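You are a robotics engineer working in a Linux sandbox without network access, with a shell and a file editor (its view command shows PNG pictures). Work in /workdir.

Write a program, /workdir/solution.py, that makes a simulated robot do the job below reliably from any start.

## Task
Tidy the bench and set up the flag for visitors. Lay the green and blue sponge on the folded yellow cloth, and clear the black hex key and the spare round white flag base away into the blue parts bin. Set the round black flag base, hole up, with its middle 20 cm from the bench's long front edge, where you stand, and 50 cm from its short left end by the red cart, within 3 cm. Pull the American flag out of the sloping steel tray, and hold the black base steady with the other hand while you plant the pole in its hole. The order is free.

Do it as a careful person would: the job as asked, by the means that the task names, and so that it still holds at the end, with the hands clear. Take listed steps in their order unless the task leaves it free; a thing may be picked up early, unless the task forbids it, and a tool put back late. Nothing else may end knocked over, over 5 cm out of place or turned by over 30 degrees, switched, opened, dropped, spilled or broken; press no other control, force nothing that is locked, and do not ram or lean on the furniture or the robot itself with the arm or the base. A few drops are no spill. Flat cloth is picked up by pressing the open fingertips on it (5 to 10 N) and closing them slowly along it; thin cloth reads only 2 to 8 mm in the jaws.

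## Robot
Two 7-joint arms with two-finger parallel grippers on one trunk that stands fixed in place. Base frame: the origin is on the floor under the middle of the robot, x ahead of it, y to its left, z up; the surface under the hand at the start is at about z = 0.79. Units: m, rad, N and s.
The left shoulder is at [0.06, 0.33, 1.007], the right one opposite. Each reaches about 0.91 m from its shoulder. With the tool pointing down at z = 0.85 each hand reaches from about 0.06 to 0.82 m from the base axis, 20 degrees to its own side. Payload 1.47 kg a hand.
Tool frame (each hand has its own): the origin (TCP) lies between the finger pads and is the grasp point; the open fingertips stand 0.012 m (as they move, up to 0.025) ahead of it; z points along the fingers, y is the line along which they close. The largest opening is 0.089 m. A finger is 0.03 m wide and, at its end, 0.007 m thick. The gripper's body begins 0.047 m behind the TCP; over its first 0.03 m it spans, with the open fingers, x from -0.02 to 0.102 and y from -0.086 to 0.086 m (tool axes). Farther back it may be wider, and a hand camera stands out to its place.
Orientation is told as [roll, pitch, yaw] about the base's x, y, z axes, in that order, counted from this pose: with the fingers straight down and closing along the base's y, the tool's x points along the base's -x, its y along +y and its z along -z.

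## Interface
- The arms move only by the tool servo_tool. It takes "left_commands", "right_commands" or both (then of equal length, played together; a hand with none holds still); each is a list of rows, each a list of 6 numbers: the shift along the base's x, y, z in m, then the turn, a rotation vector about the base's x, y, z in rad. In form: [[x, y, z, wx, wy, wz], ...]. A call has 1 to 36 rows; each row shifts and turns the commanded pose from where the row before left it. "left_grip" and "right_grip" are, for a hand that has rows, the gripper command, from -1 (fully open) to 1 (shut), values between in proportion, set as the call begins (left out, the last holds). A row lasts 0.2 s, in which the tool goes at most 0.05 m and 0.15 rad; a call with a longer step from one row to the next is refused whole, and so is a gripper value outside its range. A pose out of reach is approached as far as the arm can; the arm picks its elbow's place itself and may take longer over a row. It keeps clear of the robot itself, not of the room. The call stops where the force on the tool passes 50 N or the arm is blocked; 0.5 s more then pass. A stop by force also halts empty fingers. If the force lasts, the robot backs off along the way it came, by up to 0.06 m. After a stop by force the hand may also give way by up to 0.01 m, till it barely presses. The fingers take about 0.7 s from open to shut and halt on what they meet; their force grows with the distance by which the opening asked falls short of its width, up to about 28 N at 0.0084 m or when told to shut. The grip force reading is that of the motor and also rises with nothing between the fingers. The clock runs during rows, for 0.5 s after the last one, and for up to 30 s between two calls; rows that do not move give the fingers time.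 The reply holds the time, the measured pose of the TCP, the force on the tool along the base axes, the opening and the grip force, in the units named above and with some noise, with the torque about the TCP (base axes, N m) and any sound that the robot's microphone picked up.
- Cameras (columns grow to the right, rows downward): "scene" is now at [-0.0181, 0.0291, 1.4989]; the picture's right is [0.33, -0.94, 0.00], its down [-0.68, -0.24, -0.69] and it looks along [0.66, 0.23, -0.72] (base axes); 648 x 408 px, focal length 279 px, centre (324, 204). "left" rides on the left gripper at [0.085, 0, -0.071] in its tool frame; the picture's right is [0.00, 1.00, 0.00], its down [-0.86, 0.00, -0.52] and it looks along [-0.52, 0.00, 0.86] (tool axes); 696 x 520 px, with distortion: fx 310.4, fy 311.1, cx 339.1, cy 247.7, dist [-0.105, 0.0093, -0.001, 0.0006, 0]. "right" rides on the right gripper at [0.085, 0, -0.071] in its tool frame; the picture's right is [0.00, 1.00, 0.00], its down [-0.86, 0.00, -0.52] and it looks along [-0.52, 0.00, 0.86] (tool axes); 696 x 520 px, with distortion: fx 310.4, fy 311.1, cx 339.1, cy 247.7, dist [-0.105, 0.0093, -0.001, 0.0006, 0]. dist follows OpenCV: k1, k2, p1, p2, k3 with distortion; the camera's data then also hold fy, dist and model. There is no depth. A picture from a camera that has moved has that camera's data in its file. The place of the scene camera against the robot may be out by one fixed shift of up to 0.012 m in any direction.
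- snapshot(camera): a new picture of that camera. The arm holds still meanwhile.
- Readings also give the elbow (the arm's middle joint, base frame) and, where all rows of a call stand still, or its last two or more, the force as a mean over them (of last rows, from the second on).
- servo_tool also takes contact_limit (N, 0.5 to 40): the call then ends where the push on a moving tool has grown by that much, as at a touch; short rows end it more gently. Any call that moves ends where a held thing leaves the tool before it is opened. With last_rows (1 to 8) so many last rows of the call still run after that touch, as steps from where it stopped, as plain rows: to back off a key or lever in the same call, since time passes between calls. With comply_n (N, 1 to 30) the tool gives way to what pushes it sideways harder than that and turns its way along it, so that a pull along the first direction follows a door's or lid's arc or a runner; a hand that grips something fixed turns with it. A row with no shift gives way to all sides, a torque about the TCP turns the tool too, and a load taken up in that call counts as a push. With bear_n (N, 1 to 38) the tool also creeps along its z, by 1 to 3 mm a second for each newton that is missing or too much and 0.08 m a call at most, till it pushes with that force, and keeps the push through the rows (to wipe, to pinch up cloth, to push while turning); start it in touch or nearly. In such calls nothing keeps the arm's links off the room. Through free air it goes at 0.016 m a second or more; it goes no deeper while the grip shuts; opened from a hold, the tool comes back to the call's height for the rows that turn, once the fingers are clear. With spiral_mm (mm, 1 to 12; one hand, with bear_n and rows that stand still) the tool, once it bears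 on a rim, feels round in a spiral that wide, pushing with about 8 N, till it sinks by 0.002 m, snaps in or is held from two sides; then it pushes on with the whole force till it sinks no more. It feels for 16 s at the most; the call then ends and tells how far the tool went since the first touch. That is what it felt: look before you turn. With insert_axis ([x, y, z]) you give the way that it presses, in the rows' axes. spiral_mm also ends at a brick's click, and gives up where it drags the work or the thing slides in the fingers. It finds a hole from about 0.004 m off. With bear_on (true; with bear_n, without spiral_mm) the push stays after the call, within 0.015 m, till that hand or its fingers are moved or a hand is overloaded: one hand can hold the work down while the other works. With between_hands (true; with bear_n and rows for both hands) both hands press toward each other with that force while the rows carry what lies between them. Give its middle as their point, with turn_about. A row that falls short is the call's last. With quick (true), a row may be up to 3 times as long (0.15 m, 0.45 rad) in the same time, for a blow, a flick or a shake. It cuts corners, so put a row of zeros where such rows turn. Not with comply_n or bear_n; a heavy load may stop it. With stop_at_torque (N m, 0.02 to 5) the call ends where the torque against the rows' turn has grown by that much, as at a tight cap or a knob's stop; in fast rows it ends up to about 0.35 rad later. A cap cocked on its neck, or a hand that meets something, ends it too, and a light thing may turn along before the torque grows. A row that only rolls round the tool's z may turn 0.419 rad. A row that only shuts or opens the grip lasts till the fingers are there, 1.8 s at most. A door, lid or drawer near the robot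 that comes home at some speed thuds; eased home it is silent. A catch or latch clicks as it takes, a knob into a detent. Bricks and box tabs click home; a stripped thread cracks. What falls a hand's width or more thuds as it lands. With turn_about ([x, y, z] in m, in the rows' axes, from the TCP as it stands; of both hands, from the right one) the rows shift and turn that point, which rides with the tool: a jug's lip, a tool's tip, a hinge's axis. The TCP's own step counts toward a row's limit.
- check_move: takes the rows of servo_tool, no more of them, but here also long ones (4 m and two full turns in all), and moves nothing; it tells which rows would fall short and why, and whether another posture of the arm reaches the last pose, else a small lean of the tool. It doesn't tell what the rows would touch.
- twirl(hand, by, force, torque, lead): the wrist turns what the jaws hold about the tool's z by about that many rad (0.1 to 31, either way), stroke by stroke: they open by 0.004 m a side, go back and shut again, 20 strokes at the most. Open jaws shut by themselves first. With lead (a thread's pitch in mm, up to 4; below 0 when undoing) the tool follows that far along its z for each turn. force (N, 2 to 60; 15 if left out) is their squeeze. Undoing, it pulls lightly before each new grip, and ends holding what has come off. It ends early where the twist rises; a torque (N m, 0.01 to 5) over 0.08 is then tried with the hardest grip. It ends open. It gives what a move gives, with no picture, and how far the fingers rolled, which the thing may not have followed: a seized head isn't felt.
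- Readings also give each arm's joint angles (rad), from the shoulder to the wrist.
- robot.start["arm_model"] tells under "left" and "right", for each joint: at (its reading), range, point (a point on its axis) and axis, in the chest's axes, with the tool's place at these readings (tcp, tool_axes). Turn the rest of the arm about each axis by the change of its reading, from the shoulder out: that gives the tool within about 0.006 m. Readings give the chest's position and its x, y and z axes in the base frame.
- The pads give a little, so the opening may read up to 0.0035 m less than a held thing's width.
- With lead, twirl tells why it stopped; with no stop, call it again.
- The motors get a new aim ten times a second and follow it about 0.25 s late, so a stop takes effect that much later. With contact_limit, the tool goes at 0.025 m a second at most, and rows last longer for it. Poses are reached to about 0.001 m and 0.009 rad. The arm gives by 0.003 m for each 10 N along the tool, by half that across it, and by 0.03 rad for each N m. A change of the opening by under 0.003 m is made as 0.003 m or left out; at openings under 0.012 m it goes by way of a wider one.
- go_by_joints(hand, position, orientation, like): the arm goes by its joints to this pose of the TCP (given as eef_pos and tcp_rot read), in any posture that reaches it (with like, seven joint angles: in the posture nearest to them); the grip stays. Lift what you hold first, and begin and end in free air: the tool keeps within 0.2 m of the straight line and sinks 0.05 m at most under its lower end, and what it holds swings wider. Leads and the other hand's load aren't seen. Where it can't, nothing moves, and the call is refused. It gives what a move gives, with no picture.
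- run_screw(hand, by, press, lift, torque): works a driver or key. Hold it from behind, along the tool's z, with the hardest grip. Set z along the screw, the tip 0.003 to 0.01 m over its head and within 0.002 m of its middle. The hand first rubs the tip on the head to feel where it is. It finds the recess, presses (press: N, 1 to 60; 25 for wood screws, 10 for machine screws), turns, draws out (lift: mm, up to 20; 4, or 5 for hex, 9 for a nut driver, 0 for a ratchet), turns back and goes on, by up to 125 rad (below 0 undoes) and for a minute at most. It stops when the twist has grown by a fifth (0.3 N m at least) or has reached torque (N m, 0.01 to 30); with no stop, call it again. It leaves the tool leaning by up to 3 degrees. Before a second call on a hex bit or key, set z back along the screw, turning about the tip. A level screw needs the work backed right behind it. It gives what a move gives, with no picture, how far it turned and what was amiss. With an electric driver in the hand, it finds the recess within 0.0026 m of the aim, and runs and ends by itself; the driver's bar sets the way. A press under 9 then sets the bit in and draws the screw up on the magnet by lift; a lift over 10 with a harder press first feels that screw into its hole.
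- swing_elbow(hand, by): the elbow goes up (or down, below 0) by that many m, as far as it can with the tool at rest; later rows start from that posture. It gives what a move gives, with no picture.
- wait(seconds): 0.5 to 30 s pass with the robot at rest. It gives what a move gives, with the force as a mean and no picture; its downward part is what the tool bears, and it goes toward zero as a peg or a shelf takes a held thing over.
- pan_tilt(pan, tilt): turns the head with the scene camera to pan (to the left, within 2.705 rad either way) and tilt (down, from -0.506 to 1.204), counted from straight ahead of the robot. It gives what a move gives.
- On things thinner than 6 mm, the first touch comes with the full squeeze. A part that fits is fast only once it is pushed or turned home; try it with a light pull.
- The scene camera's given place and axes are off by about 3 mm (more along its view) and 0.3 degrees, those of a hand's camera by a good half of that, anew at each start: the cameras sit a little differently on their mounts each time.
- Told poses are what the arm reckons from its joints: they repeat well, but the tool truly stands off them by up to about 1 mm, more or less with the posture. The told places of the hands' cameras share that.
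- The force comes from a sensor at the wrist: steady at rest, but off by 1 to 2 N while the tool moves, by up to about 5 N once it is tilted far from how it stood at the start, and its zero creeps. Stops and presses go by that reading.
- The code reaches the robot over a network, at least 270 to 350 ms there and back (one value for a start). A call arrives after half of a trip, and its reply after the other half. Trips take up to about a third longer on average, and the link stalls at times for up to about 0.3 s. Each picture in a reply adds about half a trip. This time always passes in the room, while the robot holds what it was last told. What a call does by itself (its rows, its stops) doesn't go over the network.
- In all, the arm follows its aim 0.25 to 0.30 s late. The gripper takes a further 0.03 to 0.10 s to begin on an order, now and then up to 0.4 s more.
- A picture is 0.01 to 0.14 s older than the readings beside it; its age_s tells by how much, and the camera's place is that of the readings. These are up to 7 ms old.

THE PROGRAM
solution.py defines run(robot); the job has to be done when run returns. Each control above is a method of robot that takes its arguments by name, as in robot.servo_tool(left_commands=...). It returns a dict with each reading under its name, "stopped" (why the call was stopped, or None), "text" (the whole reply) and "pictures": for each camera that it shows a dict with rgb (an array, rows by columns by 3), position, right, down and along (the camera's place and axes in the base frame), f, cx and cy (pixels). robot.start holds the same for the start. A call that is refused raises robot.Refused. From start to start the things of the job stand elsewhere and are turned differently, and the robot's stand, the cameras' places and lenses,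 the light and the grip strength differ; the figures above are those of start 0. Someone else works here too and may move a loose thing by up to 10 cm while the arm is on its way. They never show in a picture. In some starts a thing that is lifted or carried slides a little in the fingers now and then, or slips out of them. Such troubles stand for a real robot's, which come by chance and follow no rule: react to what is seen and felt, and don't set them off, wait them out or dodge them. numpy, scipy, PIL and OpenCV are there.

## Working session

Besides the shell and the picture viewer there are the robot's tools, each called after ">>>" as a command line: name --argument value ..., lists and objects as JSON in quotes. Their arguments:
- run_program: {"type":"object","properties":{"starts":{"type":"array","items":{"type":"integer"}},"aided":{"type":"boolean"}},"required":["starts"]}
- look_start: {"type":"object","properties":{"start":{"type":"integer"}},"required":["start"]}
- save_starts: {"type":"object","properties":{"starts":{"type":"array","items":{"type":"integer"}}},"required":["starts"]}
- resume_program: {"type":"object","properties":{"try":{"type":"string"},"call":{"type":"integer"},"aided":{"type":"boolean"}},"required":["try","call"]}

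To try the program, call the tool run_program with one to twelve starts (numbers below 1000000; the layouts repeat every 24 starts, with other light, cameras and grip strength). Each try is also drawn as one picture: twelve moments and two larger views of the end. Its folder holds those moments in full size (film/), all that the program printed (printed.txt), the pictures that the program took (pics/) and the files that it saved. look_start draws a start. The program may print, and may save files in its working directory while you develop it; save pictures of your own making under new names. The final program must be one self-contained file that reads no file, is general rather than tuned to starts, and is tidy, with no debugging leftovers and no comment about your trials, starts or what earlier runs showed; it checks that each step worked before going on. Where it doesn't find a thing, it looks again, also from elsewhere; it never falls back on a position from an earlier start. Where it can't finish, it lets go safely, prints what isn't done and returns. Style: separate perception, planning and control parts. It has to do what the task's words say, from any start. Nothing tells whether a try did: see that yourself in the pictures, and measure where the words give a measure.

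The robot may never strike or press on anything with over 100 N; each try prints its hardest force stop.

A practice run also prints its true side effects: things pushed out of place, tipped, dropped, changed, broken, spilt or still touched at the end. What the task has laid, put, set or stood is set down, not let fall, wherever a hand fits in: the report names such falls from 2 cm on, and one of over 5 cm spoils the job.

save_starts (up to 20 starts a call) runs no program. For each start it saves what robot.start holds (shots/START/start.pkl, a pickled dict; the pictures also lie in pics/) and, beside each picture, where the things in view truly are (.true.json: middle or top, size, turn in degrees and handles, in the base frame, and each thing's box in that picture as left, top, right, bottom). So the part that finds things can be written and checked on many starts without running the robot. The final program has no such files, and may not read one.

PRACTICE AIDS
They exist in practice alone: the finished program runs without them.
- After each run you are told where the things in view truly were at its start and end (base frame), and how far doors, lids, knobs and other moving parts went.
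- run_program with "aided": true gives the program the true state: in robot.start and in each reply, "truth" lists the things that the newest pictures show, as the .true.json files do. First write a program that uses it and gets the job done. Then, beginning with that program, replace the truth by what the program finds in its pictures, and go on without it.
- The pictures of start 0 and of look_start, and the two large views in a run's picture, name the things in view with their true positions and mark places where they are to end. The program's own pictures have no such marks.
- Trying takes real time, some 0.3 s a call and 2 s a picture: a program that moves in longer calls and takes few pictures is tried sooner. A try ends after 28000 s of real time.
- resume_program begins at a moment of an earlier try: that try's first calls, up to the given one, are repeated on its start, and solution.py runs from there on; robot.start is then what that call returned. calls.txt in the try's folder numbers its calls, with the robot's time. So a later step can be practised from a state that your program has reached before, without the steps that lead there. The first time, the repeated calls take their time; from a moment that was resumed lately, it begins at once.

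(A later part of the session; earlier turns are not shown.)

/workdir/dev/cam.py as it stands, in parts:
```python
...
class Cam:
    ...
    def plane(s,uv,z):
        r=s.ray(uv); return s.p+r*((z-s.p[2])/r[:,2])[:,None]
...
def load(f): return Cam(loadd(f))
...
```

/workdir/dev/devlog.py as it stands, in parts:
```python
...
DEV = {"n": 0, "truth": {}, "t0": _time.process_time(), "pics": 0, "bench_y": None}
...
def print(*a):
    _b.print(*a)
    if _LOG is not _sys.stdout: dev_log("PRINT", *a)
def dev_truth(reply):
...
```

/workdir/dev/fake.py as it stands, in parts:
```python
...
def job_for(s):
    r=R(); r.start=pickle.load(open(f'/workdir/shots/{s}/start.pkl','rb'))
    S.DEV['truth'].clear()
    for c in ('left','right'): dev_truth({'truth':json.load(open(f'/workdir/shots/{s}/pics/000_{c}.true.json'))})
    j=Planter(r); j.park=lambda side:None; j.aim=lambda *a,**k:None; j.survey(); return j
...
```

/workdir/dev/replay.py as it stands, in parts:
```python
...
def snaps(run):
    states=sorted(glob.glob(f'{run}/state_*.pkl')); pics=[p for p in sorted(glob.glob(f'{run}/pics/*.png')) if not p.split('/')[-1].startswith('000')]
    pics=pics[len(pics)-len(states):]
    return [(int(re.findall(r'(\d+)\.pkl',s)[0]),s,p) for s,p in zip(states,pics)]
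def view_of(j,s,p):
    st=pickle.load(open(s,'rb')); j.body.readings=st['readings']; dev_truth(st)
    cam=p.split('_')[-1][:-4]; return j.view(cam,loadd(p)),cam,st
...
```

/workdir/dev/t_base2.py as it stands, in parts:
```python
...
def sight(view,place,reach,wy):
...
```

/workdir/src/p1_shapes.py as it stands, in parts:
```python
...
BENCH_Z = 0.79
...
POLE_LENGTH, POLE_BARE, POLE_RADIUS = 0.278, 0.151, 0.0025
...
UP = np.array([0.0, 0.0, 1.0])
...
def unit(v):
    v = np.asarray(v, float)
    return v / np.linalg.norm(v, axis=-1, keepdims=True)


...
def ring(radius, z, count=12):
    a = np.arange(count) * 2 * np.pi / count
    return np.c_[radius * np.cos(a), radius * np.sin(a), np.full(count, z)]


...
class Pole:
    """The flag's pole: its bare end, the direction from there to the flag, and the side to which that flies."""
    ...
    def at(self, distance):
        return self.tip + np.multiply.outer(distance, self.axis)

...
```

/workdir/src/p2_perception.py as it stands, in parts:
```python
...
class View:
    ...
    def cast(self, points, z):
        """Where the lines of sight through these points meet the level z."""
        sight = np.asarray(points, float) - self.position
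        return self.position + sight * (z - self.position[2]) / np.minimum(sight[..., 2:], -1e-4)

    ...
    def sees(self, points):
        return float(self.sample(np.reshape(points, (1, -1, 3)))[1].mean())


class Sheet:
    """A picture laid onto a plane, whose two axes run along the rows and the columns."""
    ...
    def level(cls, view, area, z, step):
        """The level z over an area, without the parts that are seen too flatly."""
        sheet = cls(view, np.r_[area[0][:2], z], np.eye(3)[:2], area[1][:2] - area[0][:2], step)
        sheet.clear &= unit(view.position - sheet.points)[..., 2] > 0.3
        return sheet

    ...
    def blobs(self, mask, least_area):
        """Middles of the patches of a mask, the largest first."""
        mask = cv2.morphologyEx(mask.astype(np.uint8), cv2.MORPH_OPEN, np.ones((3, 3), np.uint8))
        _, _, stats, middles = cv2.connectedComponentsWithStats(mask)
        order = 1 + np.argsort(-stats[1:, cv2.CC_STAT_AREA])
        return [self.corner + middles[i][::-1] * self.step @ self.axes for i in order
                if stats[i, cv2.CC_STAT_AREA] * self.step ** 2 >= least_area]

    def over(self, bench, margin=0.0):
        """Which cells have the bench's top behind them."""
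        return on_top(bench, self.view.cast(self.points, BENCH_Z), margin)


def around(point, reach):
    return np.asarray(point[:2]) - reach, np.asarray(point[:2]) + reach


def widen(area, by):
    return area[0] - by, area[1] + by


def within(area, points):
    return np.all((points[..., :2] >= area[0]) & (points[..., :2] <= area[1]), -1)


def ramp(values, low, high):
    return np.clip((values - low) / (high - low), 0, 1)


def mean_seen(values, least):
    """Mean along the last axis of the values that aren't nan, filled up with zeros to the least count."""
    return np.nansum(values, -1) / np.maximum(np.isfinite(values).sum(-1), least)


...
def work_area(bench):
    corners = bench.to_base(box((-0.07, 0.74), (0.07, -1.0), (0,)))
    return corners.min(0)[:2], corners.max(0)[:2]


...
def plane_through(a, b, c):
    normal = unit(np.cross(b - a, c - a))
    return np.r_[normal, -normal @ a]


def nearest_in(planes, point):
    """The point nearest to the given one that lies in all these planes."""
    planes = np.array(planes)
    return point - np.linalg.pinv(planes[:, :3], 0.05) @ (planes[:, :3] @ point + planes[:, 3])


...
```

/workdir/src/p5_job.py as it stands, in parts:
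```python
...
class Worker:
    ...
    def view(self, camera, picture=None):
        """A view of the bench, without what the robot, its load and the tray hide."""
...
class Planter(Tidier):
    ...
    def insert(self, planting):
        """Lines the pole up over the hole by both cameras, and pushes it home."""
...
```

View /tmp/m.png

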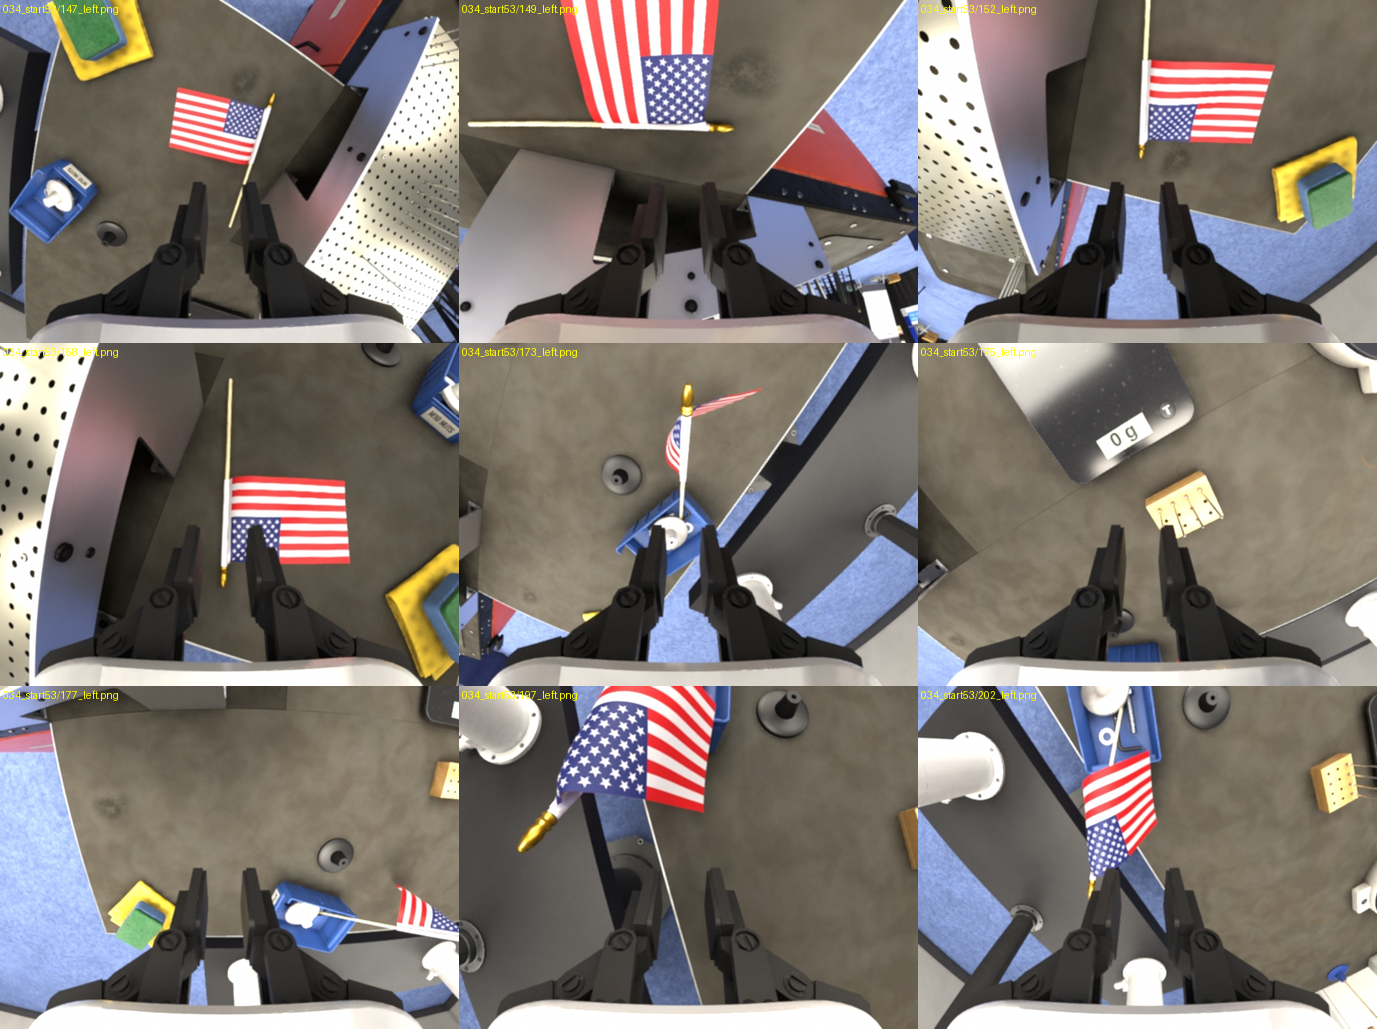

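```bash
cd /workdir; cat > /tmp/t.py <<'EOF'
import sys,glob,pickle,json; sys.path.insert(0,'/workdir/dev')
from replay import *
import builtins
# groups of consecutive snapshots with a fallen flag at one place
groups=[]
for run in sorted(glob.glob('/workdir/runs/0[2-3]*')):
    try: sn=snaps(run)
    except Exception: continue
    for n,s,p in sn:
        st=pickle.load(open(s,'rb')); S.DEV['truth'].clear(); dev_truth(st); t=S.DEV['truth'].get('flag')
        if not t or st['holds']['left'] or st['holds']['right'] or t.get('tilt',0)<30: continue
        c=np.array(t['centre'])
        if groups and groups[-1][0]==run and np.linalg.norm(groups[-1][1]-c)<0.004: groups[-1][3].append((n,s,p))
        else: groups.append([run,c,t,[(n,s,p)]])
for g in groups: builtins.print(g[0].split('/')[-1],g[1],g[2].get('tilt'),[(n,p[-9:-4]) for n,s,p in g[3]][:12],len(g[3]))
builtins.print(groups[0][2])
pickle.dump(groups,open('/tmp/fallen.pkl','wb'))
EOF
python3 /tmp/t.py
```

```text
024_start3 [0.545 0.055 1.047] 90 [(2, '_left'), (3, 'scene')] 2
025_start3 [0.501 0.026 1.033] 64 [(2, '_left'), (3, 'scene')] 2
026_start3 [ 0.426 -0.036  0.996] 38 [(2, '_left'), (3, 'scene')] 2
027_start3 [0.686 0.098 0.793] 90 [(16, '_left'), (19, '_left'), (22, '_left')] 3
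028_start8 [ 0.488 -0.041  0.835] 107 [(17, '_left'), (21, 'right'), (24, '_left'), (27, '_left')] 4
028_start8 [ 0.502 -0.046  0.833] 104 [(30, '_left')] 1
028_start8 [ 0.509 -0.055  0.829] 105 [(32, '_left'), (36, 'right'), (38, 'right'), (41, '_left'), (44, 'right'), (46, 'right'), (50, '_left'), (53, 'right'), (58, '_left'), (60, '_left'), (63, '_left'), (66, '_left')] 30
029_start9 [0.609 0.039 0.793] 90 [(39, '_left'), (42, '_left'), (45, '_left')] 3
030_start8 [ 0.513 -0.052  0.831] 106 [(16, '_left'), (20, 'right'), (24, '_left'), (28, '_left'), (31, '_left')] 5
031_start31 [0.545 0.083 0.816] 99 [(125, '_left'), (131, 'right'), (133, 'right'), (137, '_left'), (141, 'right'), (144, 'right'), (146, 'right'), (149, '_left'), (152, 'right'), (156, '_left'), (161, 'right'), (165, '_left')] 12
031_start34 [0.665 0.05  0.793] 90 [(107, 'right'), (109, 'right'), (114, '_left'), (118, '_left'), (121, '_left')] 5
032_start27 [ 0.592 -0.105  0.798] 92 [(117, 'right'), (119, 'right'), (123, '_left'), (129, 'right'), (132, 'right')] 5
032_start27 [ 0.602 -0.122  0.793] 90 [(143, '_left'), (146, 'right'), (149, '_left'), (152, 'right'), (156, '_left'), (161, 'right'), (164, 'right')] 7
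032_start27 [0.463 0.049 0.793] 90 [(176, 'right'), (178, 'right'), (182, '_left'), (185, '_left'), (188, '_left')] 5
032_start53 [0.696 0.468 0.793] 90 [(102, '_left'), (105, '_left'), (108, '_left'), (111, '_left'), (114, '_left'), (117, '_left'), (120, '_left'), (123, '_left'), (126, '_left'), (129, '_left'), (132, '_left'), (135, '_left')] 20
033_start53 [0.696 0.468 0.793] 90 [(3, '_left'), (6, '_left'), (11, '_left'), (14, '_left')] 4
033_start53 [0.404 0.034 0.793] 90 [(28, '_left'), (33, 'right'), (38, '_left'), (41, '_left'), (44, '_left')] 5
034_start53 [0.696 0.468 0.793] 90 [(3, '_left'), (6, '_left')] 2
034_start53 [0.643 0.481 0.793] 90 [(16, '_left'), (18, '_left'), (21, '_left'), (26, '_left'), (29, '_left')] 5
034_start53 [0.378 0.123 0.896] 43 [(39, '_left'), (41, '_left'), (43, '_left'), (45, '_left')] 4
034_start53 [0.285 0.16  0.871] 60 [(49, 'right'), (51, 'right'), (56, '_left'), (61, '_left'), (66, '_left'), (70, 'right'), (74, '_left'), (76, '_left'), (78, '_left'), (81, '_left'), (84, 'right'), (87, '_left')] 21
034_start53 [0.265 0.182 0.864] 61 [(121, 'right'), (126, '_left'), (128, '_left'), (130, '_left'), (133, '_left'), (135, '_left'), (139, 'right'), (143, '_left'), (145, '_left'), (147, '_left'), (150, '_left'), (154, 'right')] 24
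{'name': 'small american flag', 'centre': [0.545, 0.055, 1.047], 'size': [0.008, 0.008, 0.278], 'yaw': -105.0, 'tilt': 90, 'foot_top_z': [1.041, 1.053]}
```

```bash
cd /workdir; cat > dev/fallen.py <<'EOF'
def stripiness(sheet):
    """How densely red and white alternate about each cell."""
    red = ((sheet.red > 0.45) & (sheet.blue > -0.3) & sheet.clear).astype(np.uint8)
    edges = cv2.morphologyEx(red, cv2.MORPH_GRADIENT, np.ones((3, 3), np.uint8)) & (sheet.light > 0)
    return cv2.blur(edges.astype(np.float32), (21, 21))


def find_stripes(view, bench):
    """The middle of the flag's stripes, taken to lie low over the bench; None if the view shows none."""
    sheet = Sheet.level(view, widen(work_area(bench), 0.1), BENCH_Z + 0.02, 0.0015)
    return next(iter(sheet.blobs((stripiness(sheet) > 0.2) & sheet.over(bench, -0.1), 0.001)), None)


class FlagSight:
    """What one view shows round the stripes of the fallen flag: thin pale lines, gold, and the stripes."""

    def __init__(self, view, stripes):
        sheet = self.sheet = Sheet.level(view, around(stripes, 0.33), stripes[2], 0.0015)
        narrow = cv2.getStructuringElement(cv2.MORPH_ELLIPSE, (11, 11))
        pale = sheet.light - (sheet.red + sheet.blue) / 3 + np.minimum(np.minimum(sheet.red, sheet.blue), 0)
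        dense = stripiness(sheet)
        self.thin = cv2.morphologyEx(pale, cv2.MORPH_TOPHAT, narrow) * (dense < 0.12) * (np.abs(sheet.red) < 0.25)
        gold = ramp(-sheet.blue, 0.4, 0.7) * (sheet.red > 0.03) * (sheet.red < 0.6)
        gold = cv2.morphologyEx(gold.astype(np.float32), cv2.MORPH_TOPHAT, np.ones((15, 15), np.uint8))
        marks = (ramp(self.thin, 0.1, 0.35), cv2.dilate(gold, np.ones((4, 4), np.uint8)),
                 cv2.dilate(ramp(dense, 0.15, 0.25), np.ones((31, 31), np.uint8)))
        self.marks = [np.where(sheet.clear, mark, np.nan) for mark in marks]

    def planes(self):
        """The planes through the camera that hold the longest pale lines."""
        sheet, planes = self.sheet, []
        crest = ((self.thin > 0.2) & (self.thin > 0.8 * cv2.dilate(self.thin, np.ones((3, 3), np.uint8))) & sheet.clear)
        found = cv2.HoughLinesP(crest.astype(np.uint8), 1, np.pi / 360, 20, minLineLength=25, maxLineGap=12)
        ends = np.zeros((0, 2, 2)) if found is None else found.reshape(-1, 2, 2)[..., ::-1] * sheet.step
        cells = sheet.points[crest]
        for a, b in sorted(sheet.corner + ends @ sheet.axes, key=lambda pair: -np.linalg.norm(pair[0] - pair[1])):
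            if len(planes) < 25 and all(np.abs(np.array([a, b]) @ p[:3] + p[3]).max() > 0.004 for p in planes):
                along = unit(b - a)
                offsets = cells - (a + b) / 2
                near = cells[(np.abs(offsets @ np.cross(UP, along)) < 0.004)
                             & (np.abs(offsets @ along) < np.linalg.norm(b - a) / 2 + 0.01)]
                middle = near.mean(0)
                planes.append(plane_through(sheet.view.position, middle, middle + np.linalg.svd(near - middle, False)[2][0]))
        return planes

    def read(self, points):
        spots = self.sheet.view.cast(points, self.sheet.corner[2])[..., :2]
        return np.array([self.sheet.read(mark, spots) for mark in self.marks])


def fit_fallen_flag(sights, stripes):
    """The pole, in any position, that fits the sights best; None if none fits well."""
    step, best = 0.003, (0.0, None)
    beyond = np.arange(-0.021, POLE_LENGTH, step)
    for one, two in itertools.combinations(sights, 2):
        for a, b in itertools.product(one.planes(), two.planes()):
            if abs(a[:3] @ b[:3]) > 0.95:
                continue
            middle = nearest_in([a, b], stripes)
            if np.linalg.norm(middle - stripes) > 0.2:
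                continue
            for axis in np.multiply.outer((1, -1), unit(np.cross(a[:3], b[:3]))):
                line = middle + np.arange(-0.38, 0.22, step)[:, None] * axis
                marks = np.lib.stride_tricks.sliding_window_view(np.array([s.read(line) for s in sights]), len(beyond), -1)
                pale, gold, striped = np.moveaxis(marks, 1, 0)
                bare = mean_seen(pale[..., (beyond > 0) & (beyond < POLE_BARE)], 30)
                past = mean_seen(pale[..., beyond < -0.003], 4)
                top = mean_seen(gold[..., beyond > POLE_LENGTH - 0.021], 4)
                cloth = mean_seen(striped[..., (beyond > POLE_BARE) & (beyond < POLE_BARE + 0.05)], 8)
                scores = np.sort(bare + 0.5 * top + 0.4 * cloth - 0.4 * past, 0)[-2:].mean(0) * (np.sort(bare, 0)[-2] > 0.3)
                tips = line[7:7 + len(scores)]
                lowest = tips[:, 2] + min(axis[2] * POLE_LENGTH, 0) - BENCH_Z
                scores *= (lowest > -0.012) & (lowest < 0.06)
                if scores.max() > best[0]:
                    k = np.argmax(scores)
                    best = scores.max(), tips[k], axis, bare[:, k].round(2), top[:, k].round(2), cloth[:, k].round(2), past[:, k].round(2)
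    return best
EOF
cat > dev/t_fallen.py <<'EOF'
import sys,glob,pickle,json,itertools,time; sys.path.insert(0,'/workdir/dev')
from replay import *
import builtins
exec(open('/workdir/dev/fallen.py').read())
groups=pickle.load(open('/tmp/fallen.pkl','rb'))
sel=[int(a) for a in sys.argv[1:]]
for gi,(run,c,t,sn) in enumerate(groups):
    if c[2]>0.95 or (sel and gi not in sel): continue
    j=job_for(int(run.split('start')[-1])%24); seen=[]
    for n,s,p in sn:
        v,cam,st=view_of(j,s,p); f=find_stripes(v,j.scene.bench)
        builtins.print('  G',gi,n,cam,'stripes',None if f is None else (f-c).round(2),'d',round(float(np.linalg.norm(v.position-c)),2),'in view',round(v.sees(c+ring(.05,0)),1))
        if f is not None: seen.append((n,v,f))
    for k in range(0,max(len(seen)-1,0),2):
        use=seen[k:k+3]; t0=time.time(); f=use[0][2]
        b=fit_fallen_flag([FlagSight(v,f) for n,v,_ in use],f)
        builtins.print('RES',gi,run.split('/')[-1],[u[0] for u in use],'none' if b[1] is None else f'score {b[0]:.2f} err {((b[1]+b[2]*.139-c)*1e3).round(0)} tilt {np.degrees(np.arccos(b[2][2])):.0f}/{t["tilt"]} {b[3:]}'.replace('array',''),f'{time.time()-t0:.1f}s',flush=True)
EOF
python3 dev/t_fallen.py > /tmp/o.txt 2>&1; grep -a "RES\|Error\|line " /tmp/o.txt | cut -c1-230; grep -a "  G" /tmp/o.txt | awk '{ if (($6=="None" && $NF>0.6) ) print }' | head -40
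```

```text
RES 3 027_start3 [16, 19] score 1.65 err [-2.  2. -0.] tilt 90/90 (([1., 1.]), ([1., 0.]), ([1., 1.]), ([0.  , 0.02])) 0.2s
RES 4 028_start8 [17, 21, 24] score 1.67 err [-0. -2. -1.] tilt 108/107 (([0.69, 0.05, 0.84]), ([1.  , 0.98, 1.  ]), ([1.  , 0.95, 1.  ]), ([0., 0., 0.])) 2.2s
RES 4 028_start8 [24, 27] score 0.81 err [55. 34. 75.] tilt 36/107 (([0.37, 0.56]), ([0., 0.]), ([1.  , 0.92]), ([0.18, 0.  ])) 0.4s
RES 6 028_start8 [32, 36, 38] score 1.09 err [12. 10. -4.] tilt 105/105 (([0.23, 0.98, 0.31]), ([0.45, 0.51, 0.55]), ([0.9 , 0.9 , 0.72]), ([0.  , 0.73, 0.  ])) 1.4s
RES 6 028_start8 [38, 41, 44] score 1.88 err [ 1. -0.  2.] tilt 105/105 (([0.17, 1.  , 1.  ]), ([1., 1., 1.]), ([1., 1., 1.]), ([0. , 0.1, 0. ])) 2.6s
RES 6 028_start8 [44, 50, 58] score 1.88 err [-0. -1.  1.] tilt 105/105 (([1.  , 1.  , 0.95]), ([0.93, 1.  , 0.  ]), ([1.  , 1.  , 0.62]), ([0., 0., 0.])) 2.8s
RES 6 028_start8 [58, 60, 63] score 1.58 err [-2.  0.  0.] tilt 105/105 (([1., 1., 1.]), ([0., 1., 0.]), ([0.62, 1.  , 1.  ]), ([0.  , 0.15, 0.22])) 2.2s
RES 6 028_start8 [63, 72, 75] score 1.27 err [-122.  137.   40.] tilt 130/105 (([0.88, 0.85, 0.86]), ([1., 1., 1.]), ([0., 0., 0.]), ([0.28, 0.2 , 0.78])) 1.3s
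RES 6 028_start8 [75, 84, 87] score 1.39 err [-98. 118.  64.] tilt 131/105 (([0.88, 0.92, 0.27]), ([0.98, 0.98, 1.  ]), ([0., 0., 0.]), ([0., 0., 0.])) 2.4s
RES 6 028_start8 [87, 96, 99] score 1.33 err [-22. -15.  83.] tilt 165/105 (([1.  , 0.86, 0.4 ]), ([0., 0., 0.]), ([1.  , 0.98, 1.  ]), ([0., 0., 0.])) 2.1s
RES 6 028_start8 [99, 103, 106] score 1.46 err [-101.  126.   58.] tilt 132/105 (([0.99, 0.93, 1.  ]), ([1.  , 0.99, 1.  ]), ([0., 0., 0.]), ([0.  , 0.  , 0.86])) 2.6s
RES 6 028_start8 [106, 115, 118] score 1.36 err [-89. 174.  33.] tilt 54/105 (([1., 1., 1.]), ([0.89, 0.55, 0.  ]), ([0., 0., 0.]), ([0., 0., 1.])) 1.9s
RES 6 028_start8 [118, 127, 130] score 1.36 err [-108.   76.   95.] tilt 130/105 (([0.96, 0.02, 0.77]), ([0.98, 0.98, 1.  ]), ([0., 0., 0.]), ([0.  , 0.01, 0.  ])) 2.0s
RES 6 028_start8 [130, 139] score 1.33 err [-105.   58.  109.] tilt 130/105 (([0.86, 0.86]), ([1., 1.]), ([0., 0.]), ([0.15, 0.  ])) 0.6s
RES 7 029_start9 [39, 42] score 0.82 err [  26. -127.  157.] tilt 144/90 (([0.99, 0.65]), ([0., 0.]), ([0., 0.]), ([0., 0.])) 0.2s
RES 8 030_start8 [16, 20, 24] score 1.77 err [ 2. -1. -3.] tilt 107/106 (([0.74, 0.67, 1.  ]), ([1.  , 1.  , 0.99]), ([1., 1., 1.]), ([0.  , 0.14, 0.  ])) 2.1s
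RES 8 030_start8 [24, 28, 31] score 1.62 err [2. 2. 1.] tilt 106/106 (([1.  , 0.94, 0.87]), ([1., 0., 0.]), ([1.  , 1.  , 0.13]), ([0.  , 0.  , 0.07])) 2.6s
RES 9 031_start31 [125, 131, 133] score 1.20 err [-11.  47.  17.] tilt 68/99 (([0.61, 0.99, 0.81]), ([0., 0., 0.]), ([1., 1., 0.]), ([0.  , 0.01, 1.  ])) 1.9s
RES 9 031_start31 [133, 137, 141] score 1.11 err [-42. -60.  13.] tilt 111/99 (([0.73, 0.21, 0.77]), ([0., 0., 0.]), ([1.  , 0.64, 0.79]), ([0., 0., 0.])) 0.5s
RES 9 031_start31 [141, 144, 146] score 1.40 err [-2. -5. -0.] tilt 99/99 (([0.89, 0.42, 0.48]), ([0.96, 0.76, 0.  ]), ([1.  , 0.55, 0.91]), ([0.  , 0.  , 0.49])) 0.9s
RES 9 031_start31 [146, 152, 156] score 1.36 err [-2. -2. -1.] tilt 99/99 (([0.42, 0.78, 0.66]), ([0.  , 0.  , 0.96]), ([0.89, 1.  , 1.  ]), ([0.29, 0.  , 0.  ])) 0.8s
RES 9 031_start31 [156, 161, 165] score 1.48 err [-2. -1. -0.] tilt 99/99 (([0.66, 0.53, 0.44]), ([0.94, 1.  , 0.36]), ([1., 1., 1.]), ([0., 0., 0.])) 1.4s
RES 10 031_start34 [107, 109, 114] score 1.88 err [-1.  0.  3.] tilt 90/90 (([0.87, 1.  , 1.  ]), ([0.  , 1.  , 0.95]), ([1.  , 1.  , 0.95]), ([0., 0., 0.])) 0.9s
RES 10 031_start34 [114, 118] score 0.69 err [  3. -62. 125.] tilt 173/90 (([0.79, 0.59]), ([0., 0.]), ([0., 0.]), ([0., 0.])) 0.3s
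RES 11 032_start27 [117, 119, 123] score 1.66 err [-3. -2.  2.] tilt 92/92 (([0.84, 0.76, 0.76]), ([0.86, 1.  , 0.65]), ([1., 1., 1.]), ([0., 0., 0.])) 2.5s
RES 11 032_start27 [123, 129, 132] score 1.65 err [-2. -1. -1.] tilt 91/92 (([0.8 , 0.81, 0.8 ]), ([0.83, 1.  , 0.  ]), ([1., 1., 1.]), ([0.  , 0.06, 0.  ])) 1.1s
RES 12 032_start27 [146, 149, 152] score 1.46 err [-6. -5.  8.] tilt 90/90 (([0.61, 0.  , 0.69]), ([0.71, 0.  , 0.94]), ([1., 1., 1.]), ([0., 0., 0.])) 1.4s
RES 12 032_start27 [152, 156, 161] score 1.56 err [-3. -0. -0.] tilt 90/90 (([0.71, 0.75, 0.4 ]), ([1.  , 0.77, 0.  ]), ([1., 1., 1.]), ([0.02, 0.  , 0.  ])) 1.7s
RES 12 032_start27 [161, 164] score 0.64 err [21. -8. 38.] tilt 68/90 (([0.67, 0.83]), ([0., 0.]), ([1.  , 0.44]), ([1., 1.])) 0.2s
RES 13 032_start27 [176, 178, 182] score 1.46 err [-3.  0.  1.] tilt 89/90 (([0.41, 0.65, 0.7 ]), ([0.  , 1.  , 0.82]), ([1., 1., 1.]), ([0.28, 0.12, 0.19])) 0.8s
RES 13 032_start27 [182, 185] score 1.19 err [-1.  0.  3.] tilt 89/90 (([0.7, 0.7]), ([0.7, 0. ]), ([1., 1.]), ([0.17, 0.24])) 0.3s
RES 14 032_start53 [102, 105, 108] score 1.77 err [ 2.  5. -5.] tilt 90/90 (([1., 1., 1.]), ([0.73, 0.99, 1.  ]), ([1., 1., 1.]), ([0.21, 0.33, 0.3 ])) 0.3s
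RES 14 032_start53 [108, 111, 114] score 1.78 err [ 1.  2. -4.] tilt 89/90 (([1., 1., 1.]), ([0.92, 0.92, 0.95]), ([1., 1., 1.]), ([0.2 , 0.22, 0.23])) 0.2s
RES 14 032_start53 [114, 117, 120] score 1.77 err [ 3.  4. -6.] tilt 90/90 (([1., 1., 1.]), ([0.96, 0.85, 0.93]), ([1., 1., 1.]), ([0.26, 0.29, 0.26])) 0.2s
RES 14 032_start53 [120, 123, 126] score 1.78 err [ 2.  5. -4.] tilt 90/90 (([1., 1., 1.]), ([1.  , 0.94, 1.  ]), ([1., 1., 1.]), ([0.31, 0.29, 0.29])) 0.2s
RES 14 032_start53 [126, 129, 132] score 1.78 err [ 2.  2. -4.] tilt 89/90 (([1., 1., 1.]), ([0.87, 0.88, 0.93]), ([1., 1., 1.]), ([0.16, 0.25, 0.2 ])) 0.2s
RES 14 032_start53 [132, 135, 138] score 1.79 err [ 2.  4. -4.] tilt 90/90 (([1., 1., 1.]), ([1.  , 0.92, 1.  ]), ([1., 1., 1.]), ([0.28, 0.3 , 0.28])) 0.2s
RES 14 032_start53 [138, 141, 144] score 1.80 err [ 2.  4. -4.] tilt 90/90 (([1., 1., 1.]), ([0.98, 0.85, 0.99]), ([1., 1., 1.]), ([0.23, 0.29, 0.22])) 0.3s
RES 14 032_start53 [144, 147, 150] score 1.81 err [ 1.  2. -3.] tilt 89/90 (([1., 1., 1.]), ([1.  , 0.97, 0.97]), ([1., 1., 1.]), ([0.2 , 0.25, 0.22])) 0.2s
RES 14 032_start53 [150, 153, 156] score 1.75 err [ 2.  4. -5.] tilt 90/90 (([1., 1., 0.]), ([0.99, 0.91, 0.  ]), ([1., 1., 0.]), ([0.29, 0.35, 0.  ])) 0.3s
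RES 14 032_start53 [156, 158] score 0.85 err [-298.  221.   -2.] tilt 90/90 (([0.99, 0.72]), ([0., 0.]), ([0., 0.]), ([0., 0.])) 0.2s
RES 15 033_start53 [3, 6] score 1.69 err [ 3.  5. -5.] tilt 90/90 (([1., 1.]), ([0.7 , 0.95]), ([1., 1.]), ([0.22, 0.41])) 0.1s
RES 16 033_start53 [33, 38, 41] score 1.81 err [-1.  1. -0.] tilt 90/90 (([1., 1., 1.]), ([0.86, 0.9 , 0.  ]), ([1., 1., 1.]), ([0.1 , 0.03, 0.14])) 0.5s
RES 17 034_start53 [3, 6] score 1.73 err [ 2.  5. -4.] tilt 89/90 (([1., 1.]), ([0.77, 1.  ]), ([1., 1.]), ([0.2 , 0.37])) 0.2s
RES 18 034_start53 [16, 18, 21] score 1.65 err [-1. -2. -1.] tilt 89/90 (([0.79, 0.96, 0.63]), ([0.86, 1.  , 0.99]), ([1., 1., 1.]), ([0.11, 0.33, 0.  ])) 0.6s
RES 18 034_start53 [21, 26, 29] score 0.95 err [-15.  53. 117.] tilt 154/90 (([0.87, 0.67, 0.06]), ([0.  , 0.  , 0.02]), ([0.  , 0.89, 0.95]), ([0., 0., 0.])) 0.4s
RES 20 034_start53 [49, 51, 56] score 1.07 err [ -26. -195.  -80.] tilt 90/60 (([0.99, 0.76, 0.02]), ([0., 0., 0.]), ([0., 1., 0.]), ([0.  , 0.06, 0.  ])) 4.0s
RES 20 034_start53 [56, 61, 66] score 1.09 err [-68. -69.  49.] tilt 142/60 (([0.64, 0.56, 0.16]), ([0.96, 1.  , 0.  ]), ([0., 0., 0.]), ([0., 0., 0.])) 2.9s
RES 20 034_start53 [66, 70, 74] score 1.02 err [16. 15. -7.] tilt 57/60 (([0.51, 0.26, 0.69]), ([0.07, 0.  , 0.  ]), ([1., 1., 1.]), ([0., 0., 0.])) 0.5s
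RES 20 034_start53 [74, 84, 87] score 0.99 err [-28. -69. -83.] tilt 90/60 (([0.23, 0.99, 1.  ]), ([0., 0., 0.]), ([0.61, 1.  , 0.99]), ([0.64, 1.  , 1.  ])) 0.4s
RES 20 034_start53 [87, 91, 97] score 1.26 err [-31. -80. -85.] tilt 90/60 (([0.06, 1.  , 0.95]), ([0., 0., 0.]), ([0.7 , 0.41, 1.  ]), ([0., 0., 0.])) 0.7s
RES 20 034_start53 [97, 105, 110] score 1.19 err [-15. -46.  53.] tilt 140/60 (([0.74, 0.12, 0.84]), ([0., 0., 0.]), ([1., 1., 1.]), ([0., 0., 0.])) 2.2s
RES 20 034_start53 [110, 116] score 0.86 err [-13. -56.  17.] tilt 40/60 (([0.69, 0.63]), ([0., 0.]), ([1., 0.]), ([0., 0.])) 0.5s
RES 21 034_start53 [121, 126, 128] score 1.29 err [ 6.  6. -6.] tilt 61/61 (([0.07, 0.94, 0.84]), ([0., 0., 0.]), ([0.79, 1.  , 1.  ]), ([0., 0., 0.])) 1.4s
RES 21 034_start53 [128, 130, 133] score 1.23 err [ 2.  3. -5.] tilt 58/61 (([0.84, 0.26, 0.81]), ([0.  , 0.69, 0.  ]), ([1.  , 0.69, 0.98]), ([0.  , 0.05, 0.  ])) 2.0s
RES 21 034_start53 [133, 135, 143] score 1.19 err [10.  6. 54.] tilt 172/61 (([1.  , 0.67, 0.  ]), ([0., 0., 0.]), ([0.99, 0.79, 0.  ]), ([0., 0., 0.])) 0.8s
RES 21 034_start53 [143, 154, 157] score 1.23 err [ 2. -1. -3.] tilt 62/61 (([0.67, 0.  , 0.9 ]), ([0., 0., 1.]), ([0.  , 0.  , 0.99]), ([0., 0., 0.])) 0.5s
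RES 21 034_start53 [157, 161, 167] score 1.51 err [3. 1. 2.] tilt 62/61 (([1.  , 0.52, 0.89]), ([0.68, 0.  , 0.  ]), ([0.99, 1.  , 1.  ]), ([0., 0., 0.])) 1.0s
RES 21 034_start53 [167, 175, 180] score 1.48 err [ 3. -1.  1.] tilt 61/61 (([0.93, 0.59, 0.82]), ([0.  , 0.14, 0.82]), ([1.  , 0.99, 1.  ]), ([0., 0., 0.])) 1.1s
RES 21 034_start53 [180, 184, 186] score 1.69 err [ 3. -1. -0.] tilt 61/61 (([0.84, 0.98, 0.83]), ([0.8, 0. , 1. ]), ([1.  , 0.74, 1.  ]), ([0.  , 0.36, 0.  ])) 2.6s
RES 21 034_start53 [186, 189] score 1.24 err [16.  9. 52.] tilt 167/61 (([1.  , 0.93]), ([0., 0.]), ([0.39, 1.  ]), ([0.  , 0.02])) 0.5s
  G 6 53 right stripes None d 0.48 in view 0.7
  G 16 28 left stripes None d 0.28 in view 1.0
  G 19 39 left stripes None d 0.26 in view 1.0
  G 19 45 left stripes None d 0.26 in view 0.8
  G 21 192 left stripes None d 0.13 in view 0.8
```

```bash
cd /workdir; cat > dev/fallen.py <<'EOF'
class FlagSight:
    """What a view shows of the fallen flag: its stripes, its gold top, and thin pale lines near them."""

    def __init__(self, view, bench):
        sheet = self.sheet = Sheet.level(view, widen(work_area(bench), 0.15), BENCH_Z + 0.03, 0.0015)
        red = ((sheet.red > 0.45) & (sheet.blue > -0.3) & sheet.clear).astype(np.uint8)
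        changes = cv2.morphologyEx(red, cv2.MORPH_GRADIENT, square(3)) & (sheet.light > 0)
        striped = cv2.blur(changes.astype(np.float32), (21, 21))
        self.stripes = next(iter(sheet.blobs((striped > 0.2) & sheet.over(bench, -0.15), 0.0006)), None)

        pale = sheet.light - (sheet.red + sheet.blue) / 3 + np.minimum(np.minimum(sheet.red, sheet.blue), 0)
        pale = cv2.morphologyEx(pale, cv2.MORPH_TOPHAT, cv2.getStructuringElement(cv2.MORPH_ELLIPSE, (11, 11)))
        pale *= (striped < 0.12) & (np.abs(sheet.red) < 0.25) & (sheet.over(bench, 0.008) == sheet.over(bench, -0.008))
        gold = ramp(-sheet.blue, 0.4, 0.7) * (sheet.red > 0.03) * (sheet.red < 0.6)
        gold = cv2.morphologyEx(gold, cv2.MORPH_TOPHAT, square(15))
        self.marks = [np.where(sheet.clear, mark, np.nan) for mark in (
            ramp(pale, 0.1, 0.35), cv2.dilate(gold, square(4)), cv2.dilate(ramp(striped, 0.15, 0.25), square(31)))]
        self.lines = [] if self.stripes is None else self.planes_along(
            (pale > 0.2) & (pale > 0.8 * cv2.dilate(pale, square(3))) & sheet.clear
            & within(around(self.stripes, 0.3), sheet.points))

    def planes_along(self, crests):
        """The planes through the camera that hold the longest straight runs of these cells."""
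        sheet, planes = self.sheet, []
        runs = cv2.HoughLinesP(crests.astype(np.uint8), 1, np.pi / 360, 20, minLineLength=25, maxLineGap=12)
        ends = [] if runs is None else sheet.corner + runs.reshape(-1, 2, 2)[..., ::-1] * sheet.step @ sheet.axes
        cells = sheet.points[crests]
        for a, b in sorted(ends, key=lambda pair: -np.linalg.norm(pair[0] - pair[1])):
            if all(np.abs(np.array([a, b]) @ plane[:3] + plane[3]).max() > 0.004 for plane in planes):
                offsets, along = cells - (a + b) / 2, unit(b - a)
                near = cells[(np.abs(offsets @ np.cross(UP, along)) < 0.004)
                             & (np.abs(offsets @ along) < np.linalg.norm(b - a) / 2 + 0.01)]
                middle = near.mean(0)
                along = np.linalg.svd(near - middle, full_matrices=False)[2][0]
                planes.append(plane_through(sheet.view.position, middle, middle + along))
        return planes[:20]

    def stripe_planes(self):
        """Two planes that meet in the line of sight to the stripes."""
        view = self.sheet.view
        return [plane_through(view.position, self.stripes, self.stripes + aside) for aside in np.eye(3)[:2]]

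    def rate(self, line, along):
        """How well the flag fits with its stations, which lie so far along the pole, begun at each point of a line."""
        spots = self.sheet.view.cast(line, self.sheet.corner[2])[:, :2]
        pale, gold, striped = (sliding_window_view(self.sheet.read(mark, spots), len(along)) for mark in self.marks)
        bare = mean_seen(pale[:, (along > 0) & (along < POLE_BARE)], 30)
        beyond = mean_seen(pale[:, along < -0.003], 4)
        top = mean_seen(gold[:, along > POLE_LENGTH - 0.021], 4)
        cloth = mean_seen(striped[:, (along > POLE_BARE) & (along < POLE_BARE + 0.05)], 8)
        return (bare + 0.5 * top - 0.4 * beyond) * (0.4 + 0.6 * cloth)


def find_stripes(sights):
    return nearest_in([plane for sight in sights for plane in sight.stripe_planes()], sights[0].stripes)


def fit_fallen_flag(sights):
    """The pole, at any slope, that fits the sights best; None unless it fits well."""
    stripes, along = find_stripes(sights), np.arange(-0.021, POLE_LENGTH, 0.003)
    best, pole = 0, None
    for one, two in itertools.combinations(sights, 2):
        for a, b, sign in itertools.product(one.lines, two.lines, (1, -1)):
            middle, axis = nearest_in([a, b], stripes), sign * unit(np.cross(a[:3], b[:3]) + 1e-9)
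            if abs(a[:3] @ b[:3]) > 0.95 or np.linalg.norm(middle - stripes) > 0.14 or axis[2] < -0.45:
                continue
            line = middle + np.arange(-0.36, 0.22, 0.003)[:, None] * axis
            scores = sum(sight.rate(line, along) for sight in sights)
            tips = line[:len(scores)] - along[0] * axis
            lowest = tips[:, 2] + min(axis[2] * POLE_LENGTH, 0) - BENCH_Z
            scores *= (lowest > -0.012) & (lowest < 0.06)
            if scores.max() > best:
                aside = np.cross(UP, axis)
                best, pole = scores.max(), Pole(tips[np.argmax(scores)], axis, unit(aside * (aside @ (stripes - middle)) + 1e-9))
    return best, pole
EOF
cat > dev/t_fallen.py <<'EOF'
import sys,glob,pickle,json,itertools,time; sys.path.insert(0,'/workdir/dev')
from replay import *
import builtins
from numpy.lib.stride_tricks import sliding_window_view
def square(n): return np.ones((n,n),np.uint8)
exec(open('/workdir/dev/fallen.py').read())
groups=pickle.load(open('/tmp/fallen.pkl','rb'))
sel=[int(a) for a in sys.argv[1:]]
for gi,(run,c,t,sn) in enumerate(groups):
    if c[2]>0.95 or (sel and gi not in sel): continue
    j=job_for(int(run.split('start')[-1])%24); use=[]
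    for n,s,p in sn:
        v,cam,st=view_of(j,s,p); t0=time.time(); f=FlagSight(v,j.scene.bench)
        if f.stripes is None or np.linalg.norm(v.position-c)<0.22: continue
        use.append((n,f))
        if len(use)<2: continue
        b,pole=fit_fallen_flag([u[1] for u in use]); ok=b>1.9+0.2*len(use)
        builtins.print('RES',gi,run.split('/')[-1],[u[0] for u in use],'OK ' if ok else 'no ','none' if pole is None else f'score {b:.2f} err {((pole.at(.139)-c)*1e3).round(0)} tilt {np.degrees(np.arccos(pole.axis[2])):.0f}/{t["tilt"]}',f'{time.time()-t0:.1f}s',flush=True)
        if ok or len(use)>=5: use=[]
EOF
python3 dev/t_fallen.py > /tmp/o.txt 2>&1; grep -a "RES\|Error\|line " /tmp/o.txt | cut -c1-150
```

```text
RES 3 027_start3 [16, 19] OK  score 2.48 err [-2. -0. -0.] tilt 90/90 0.8s
RES 4 028_start8 [17, 21] no  score 1.71 err [ 1. -1. -0.] tilt 106/107 1.3s
RES 4 028_start8 [17, 21, 24] OK  score 2.99 err [ 0. -1.  0.] tilt 107/107 4.1s
RES 6 028_start8 [32, 36] no  score 0.81 err [51. 47. 89.] tilt 3/105 0.7s
RES 6 028_start8 [32, 36, 38] OK  score 2.90 err [1. 1. 1.] tilt 106/105 1.8s
RES 6 028_start8 [41, 44] OK  score 3.00 err [ 2. -0.  3.] tilt 104/105 0.9s
RES 6 028_start8 [50, 58] no  score 0.82 err [-37.  50.  25.] tilt 88/105 1.0s
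RES 6 028_start8 [50, 58, 60] no  score 1.28 err [-33.  -5.  64.] tilt 64/105 2.6s
RES 6 028_start8 [50, 58, 60, 63] no  score 1.94 err [-7. -5. 18.] tilt 77/105 5.3s
RES 6 028_start8 [50, 58, 60, 63, 72] no  score 2.81 err [-8. -6.  9.] tilt 77/105 9.1s
RES 6 028_start8 [75, 84] no  score 1.20 err [-25. -18.  80.] tilt 21/105 1.7s
RES 6 028_start8 [75, 84, 99] no  score 1.80 err [-25. -18.  79.] tilt 21/105 7.3s
RES 6 028_start8 [75, 84, 99, 103] no  score 2.40 err [-25. -18.  81.] tilt 21/105 20.4s
RES 6 028_start8 [75, 84, 99, 103, 118] no  score 2.76 err [-26. -17.  80.] tilt 21/105 40.1s
RES 6 028_start8 [127, 130] no  score 1.19 err [-31. -19.  82.] tilt 19/105 1.7s
RES 6 028_start8 [127, 130, 139] no  score 1.80 err [-31. -18.  82.] tilt 19/105 6.3s
RES 7 029_start9 [39, 42] no  score 0.36 err [  2. -94. 123.] tilt 13/90 0.4s
RES 8 030_start8 [16, 20] OK  score 2.37 err [-3. -3.  4.] tilt 105/106 1.1s
RES 8 030_start8 [24, 28] OK  score 2.43 err [ 2.  2. -0.] tilt 107/106 1.4s
RES 9 031_start31 [125, 131] no  score 0.94 err [-67. -26.  38.] tilt 57/99 0.7s
RES 9 031_start31 [125, 131, 133] no  score 1.91 err [-54. -47.  25.] tilt 114/99 1.9s
RES 9 031_start31 [125, 131, 133, 137] no  score 2.42 err [-43. -40.  19.] tilt 114/99 2.3s
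RES 9 031_start31 [125, 131, 133, 137, 141] no  score 2.42 err [-42. -39.  18.] tilt 114/99 3.4s
RES 9 031_start31 [144, 146] no  score 1.85 err [ 1. -1. -1.] tilt 81/99 0.8s
RES 9 031_start31 [144, 146, 152] no  score 1.87 err [ 1. -0. -1.] tilt 81/99 1.7s
RES 9 031_start31 [144, 146, 152, 156] OK  score 2.77 err [-4. -5.  0.] tilt 99/99 3.3s
RES 9 031_start31 [161, 165] no  score 1.86 err [-9. -5.  5.] tilt 98/99 0.8s
RES 10 031_start34 [107, 109] OK  score 2.47 err [ 2. -2. -1.] tilt 89/90 0.7s
RES 10 031_start34 [114, 118] no  score 0.87 err [-37. -75. 132.] tilt 22/90 0.7s
RES 11 032_start27 [117, 119] OK  score 2.51 err [-4. -2.  1.] tilt 92/92 1.0s
RES 11 032_start27 [123, 129] OK  score 2.45 err [-3. -3. -4.] tilt 92/92 1.8s
RES 12 032_start27 [146, 149] no  score 1.27 err [-1.  1. -1.] tilt 91/90 0.8s
RES 12 032_start27 [146, 149, 152] OK  score 2.54 err [-2.  1. -2.] tilt 90/90 2.2s
RES 13 032_start27 [178, 182] no  score 2.26 err [-3. -0.  0.] tilt 90/90 0.6s
RES 13 032_start27 [178, 182, 185] OK  score 2.95 err [-3. -0.  0.] tilt 90/90 0.8s
RES 14 032_start53 [102, 105] OK  score 2.65 err [ 2.  2. -5.] tilt 89/90 0.6s
RES 14 032_start53 [108, 111] OK  score 2.73 err [ 2.  5. -4.] tilt 89/90 0.5s
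RES 14 032_start53 [114, 117] OK  score 2.72 err [ 2.  4. -5.] tilt 90/90 0.6s
RES 14 032_start53 [120, 123] OK  score 2.69 err [ 2.  4. -6.] tilt 90/90 0.6s
RES 14 032_start53 [126, 129] OK  score 2.75 err [ 2.  4. -4.] tilt 90/90 0.5s
RES 14 032_start53 [132, 135] OK  score 2.69 err [ 2.  4. -6.] tilt 90/90 0.5s
RES 14 032_start53 [138, 141] OK  score 2.72 err [ 2.  4. -4.] tilt 90/90 0.5s
RES 14 032_start53 [144, 147] OK  score 2.71 err [ 2.  4. -5.] tilt 90/90 0.6s
RES 14 032_start53 [150, 153] OK  score 2.68 err [ 3.  3. -5.] tilt 90/90 0.6s
RES 14 032_start53 [156, 158] no  none 0.5s
RES 15 033_start53 [3, 6] OK  score 2.64 err [ 2.  4. -5.] tilt 90/90 0.5s
RES 16 033_start53 [28, 33] no  score 1.87 err [-1. -3.  0.] tilt 90/90 1.0s
RES 16 033_start53 [28, 33, 38] OK  score 3.34 err [-1.  0. -1.] tilt 90/90 1.5s
RES 17 034_start53 [3, 6] OK  score 2.69 err [ 2.  3. -5.] tilt 89/90 0.6s
RES 18 034_start53 [16, 21] no  score 0.14 err [-145.   28.  107.] tilt 41/90 0.7s
RES 18 034_start53 [16, 21, 26] no  score 0.39 err [-62.  88. 143.] tilt 35/90 0.8s
RES 19 034_start53 [39, 43] no  score 2.22 err [-2.  1. -5.] tilt 45/43 0.7s
RES 19 034_start53 [39, 43, 45] OK  score 2.51 err [2. 2. 0.] tilt 44/43 1.0s
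RES 20 034_start53 [49, 56] no  score 0.90 err [-32. -52.  39.] tilt 64/60 1.2s
RES 20 034_start53 [49, 56, 66] no  score 1.21 err [ 4.  6. -3.] tilt 60/60 4.1s
RES 20 034_start53 [49, 56, 66, 70] no  score 1.48 err [ 3.  5. -2.] tilt 60/60 5.7s
RES 20 034_start53 [49, 56, 66, 70, 74] no  score 1.81 err [ 9. 12. -7.] tilt 60/60 6.1s
RES 20 034_start53 [76, 84] no  none 0.3s
RES 20 034_start53 [76, 84, 87] no  score 0.65 err [-32. -69.  73.] tilt 37/60 0.5s
RES 20 034_start53 [76, 84, 87, 91] no  score 0.65 err [-33. -69.  72.] tilt 37/60 0.9s
RES 20 034_start53 [76, 84, 87, 91, 97] no  score 0.82 err [ 59.  56. -32.] tilt 115/60 2.8s
RES 20 034_start53 [105, 110] no  score 1.13 err [ 74.  38. -38.] tilt 88/60 2.8s
RES 20 034_start53 [105, 110, 116] no  score 1.15 err [ 74.  38. -38.] tilt 88/60 5.6s
RES 21 034_start53 [126, 135] no  score 1.91 err [ 5.  5. -4.] tilt 60/61 0.9s
RES 21 034_start53 [126, 135, 143] no  score 2.05 err [ 3.  4. -3.] tilt 60/61 1.3s
RES 21 034_start53 [126, 135, 143, 154] no  score 2.05 err [ 5.  5. -4.] tilt 60/61 1.9s
RES 21 034_start53 [126, 135, 143, 154, 157] OK  score 3.31 err [ 5.  4. -3.] tilt 60/61 5.6s
RES 21 034_start53 [161, 167] no  score 1.29 err [ 2. -0.  3.] tilt 61/61 0.7s
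RES 21 034_start53 [161, 167, 175] no  score 1.99 err [ 7. -4.  5.] tilt 61/61 2.0s
RES 21 034_start53 [161, 167, 175, 180] OK  score 3.26 err [4. 1. 2.] tilt 61/61 4.0s
RES 21 034_start53 [184, 189] no  score 1.66 err [ 5.  2. -2.] tilt 61/61 1.0s
```

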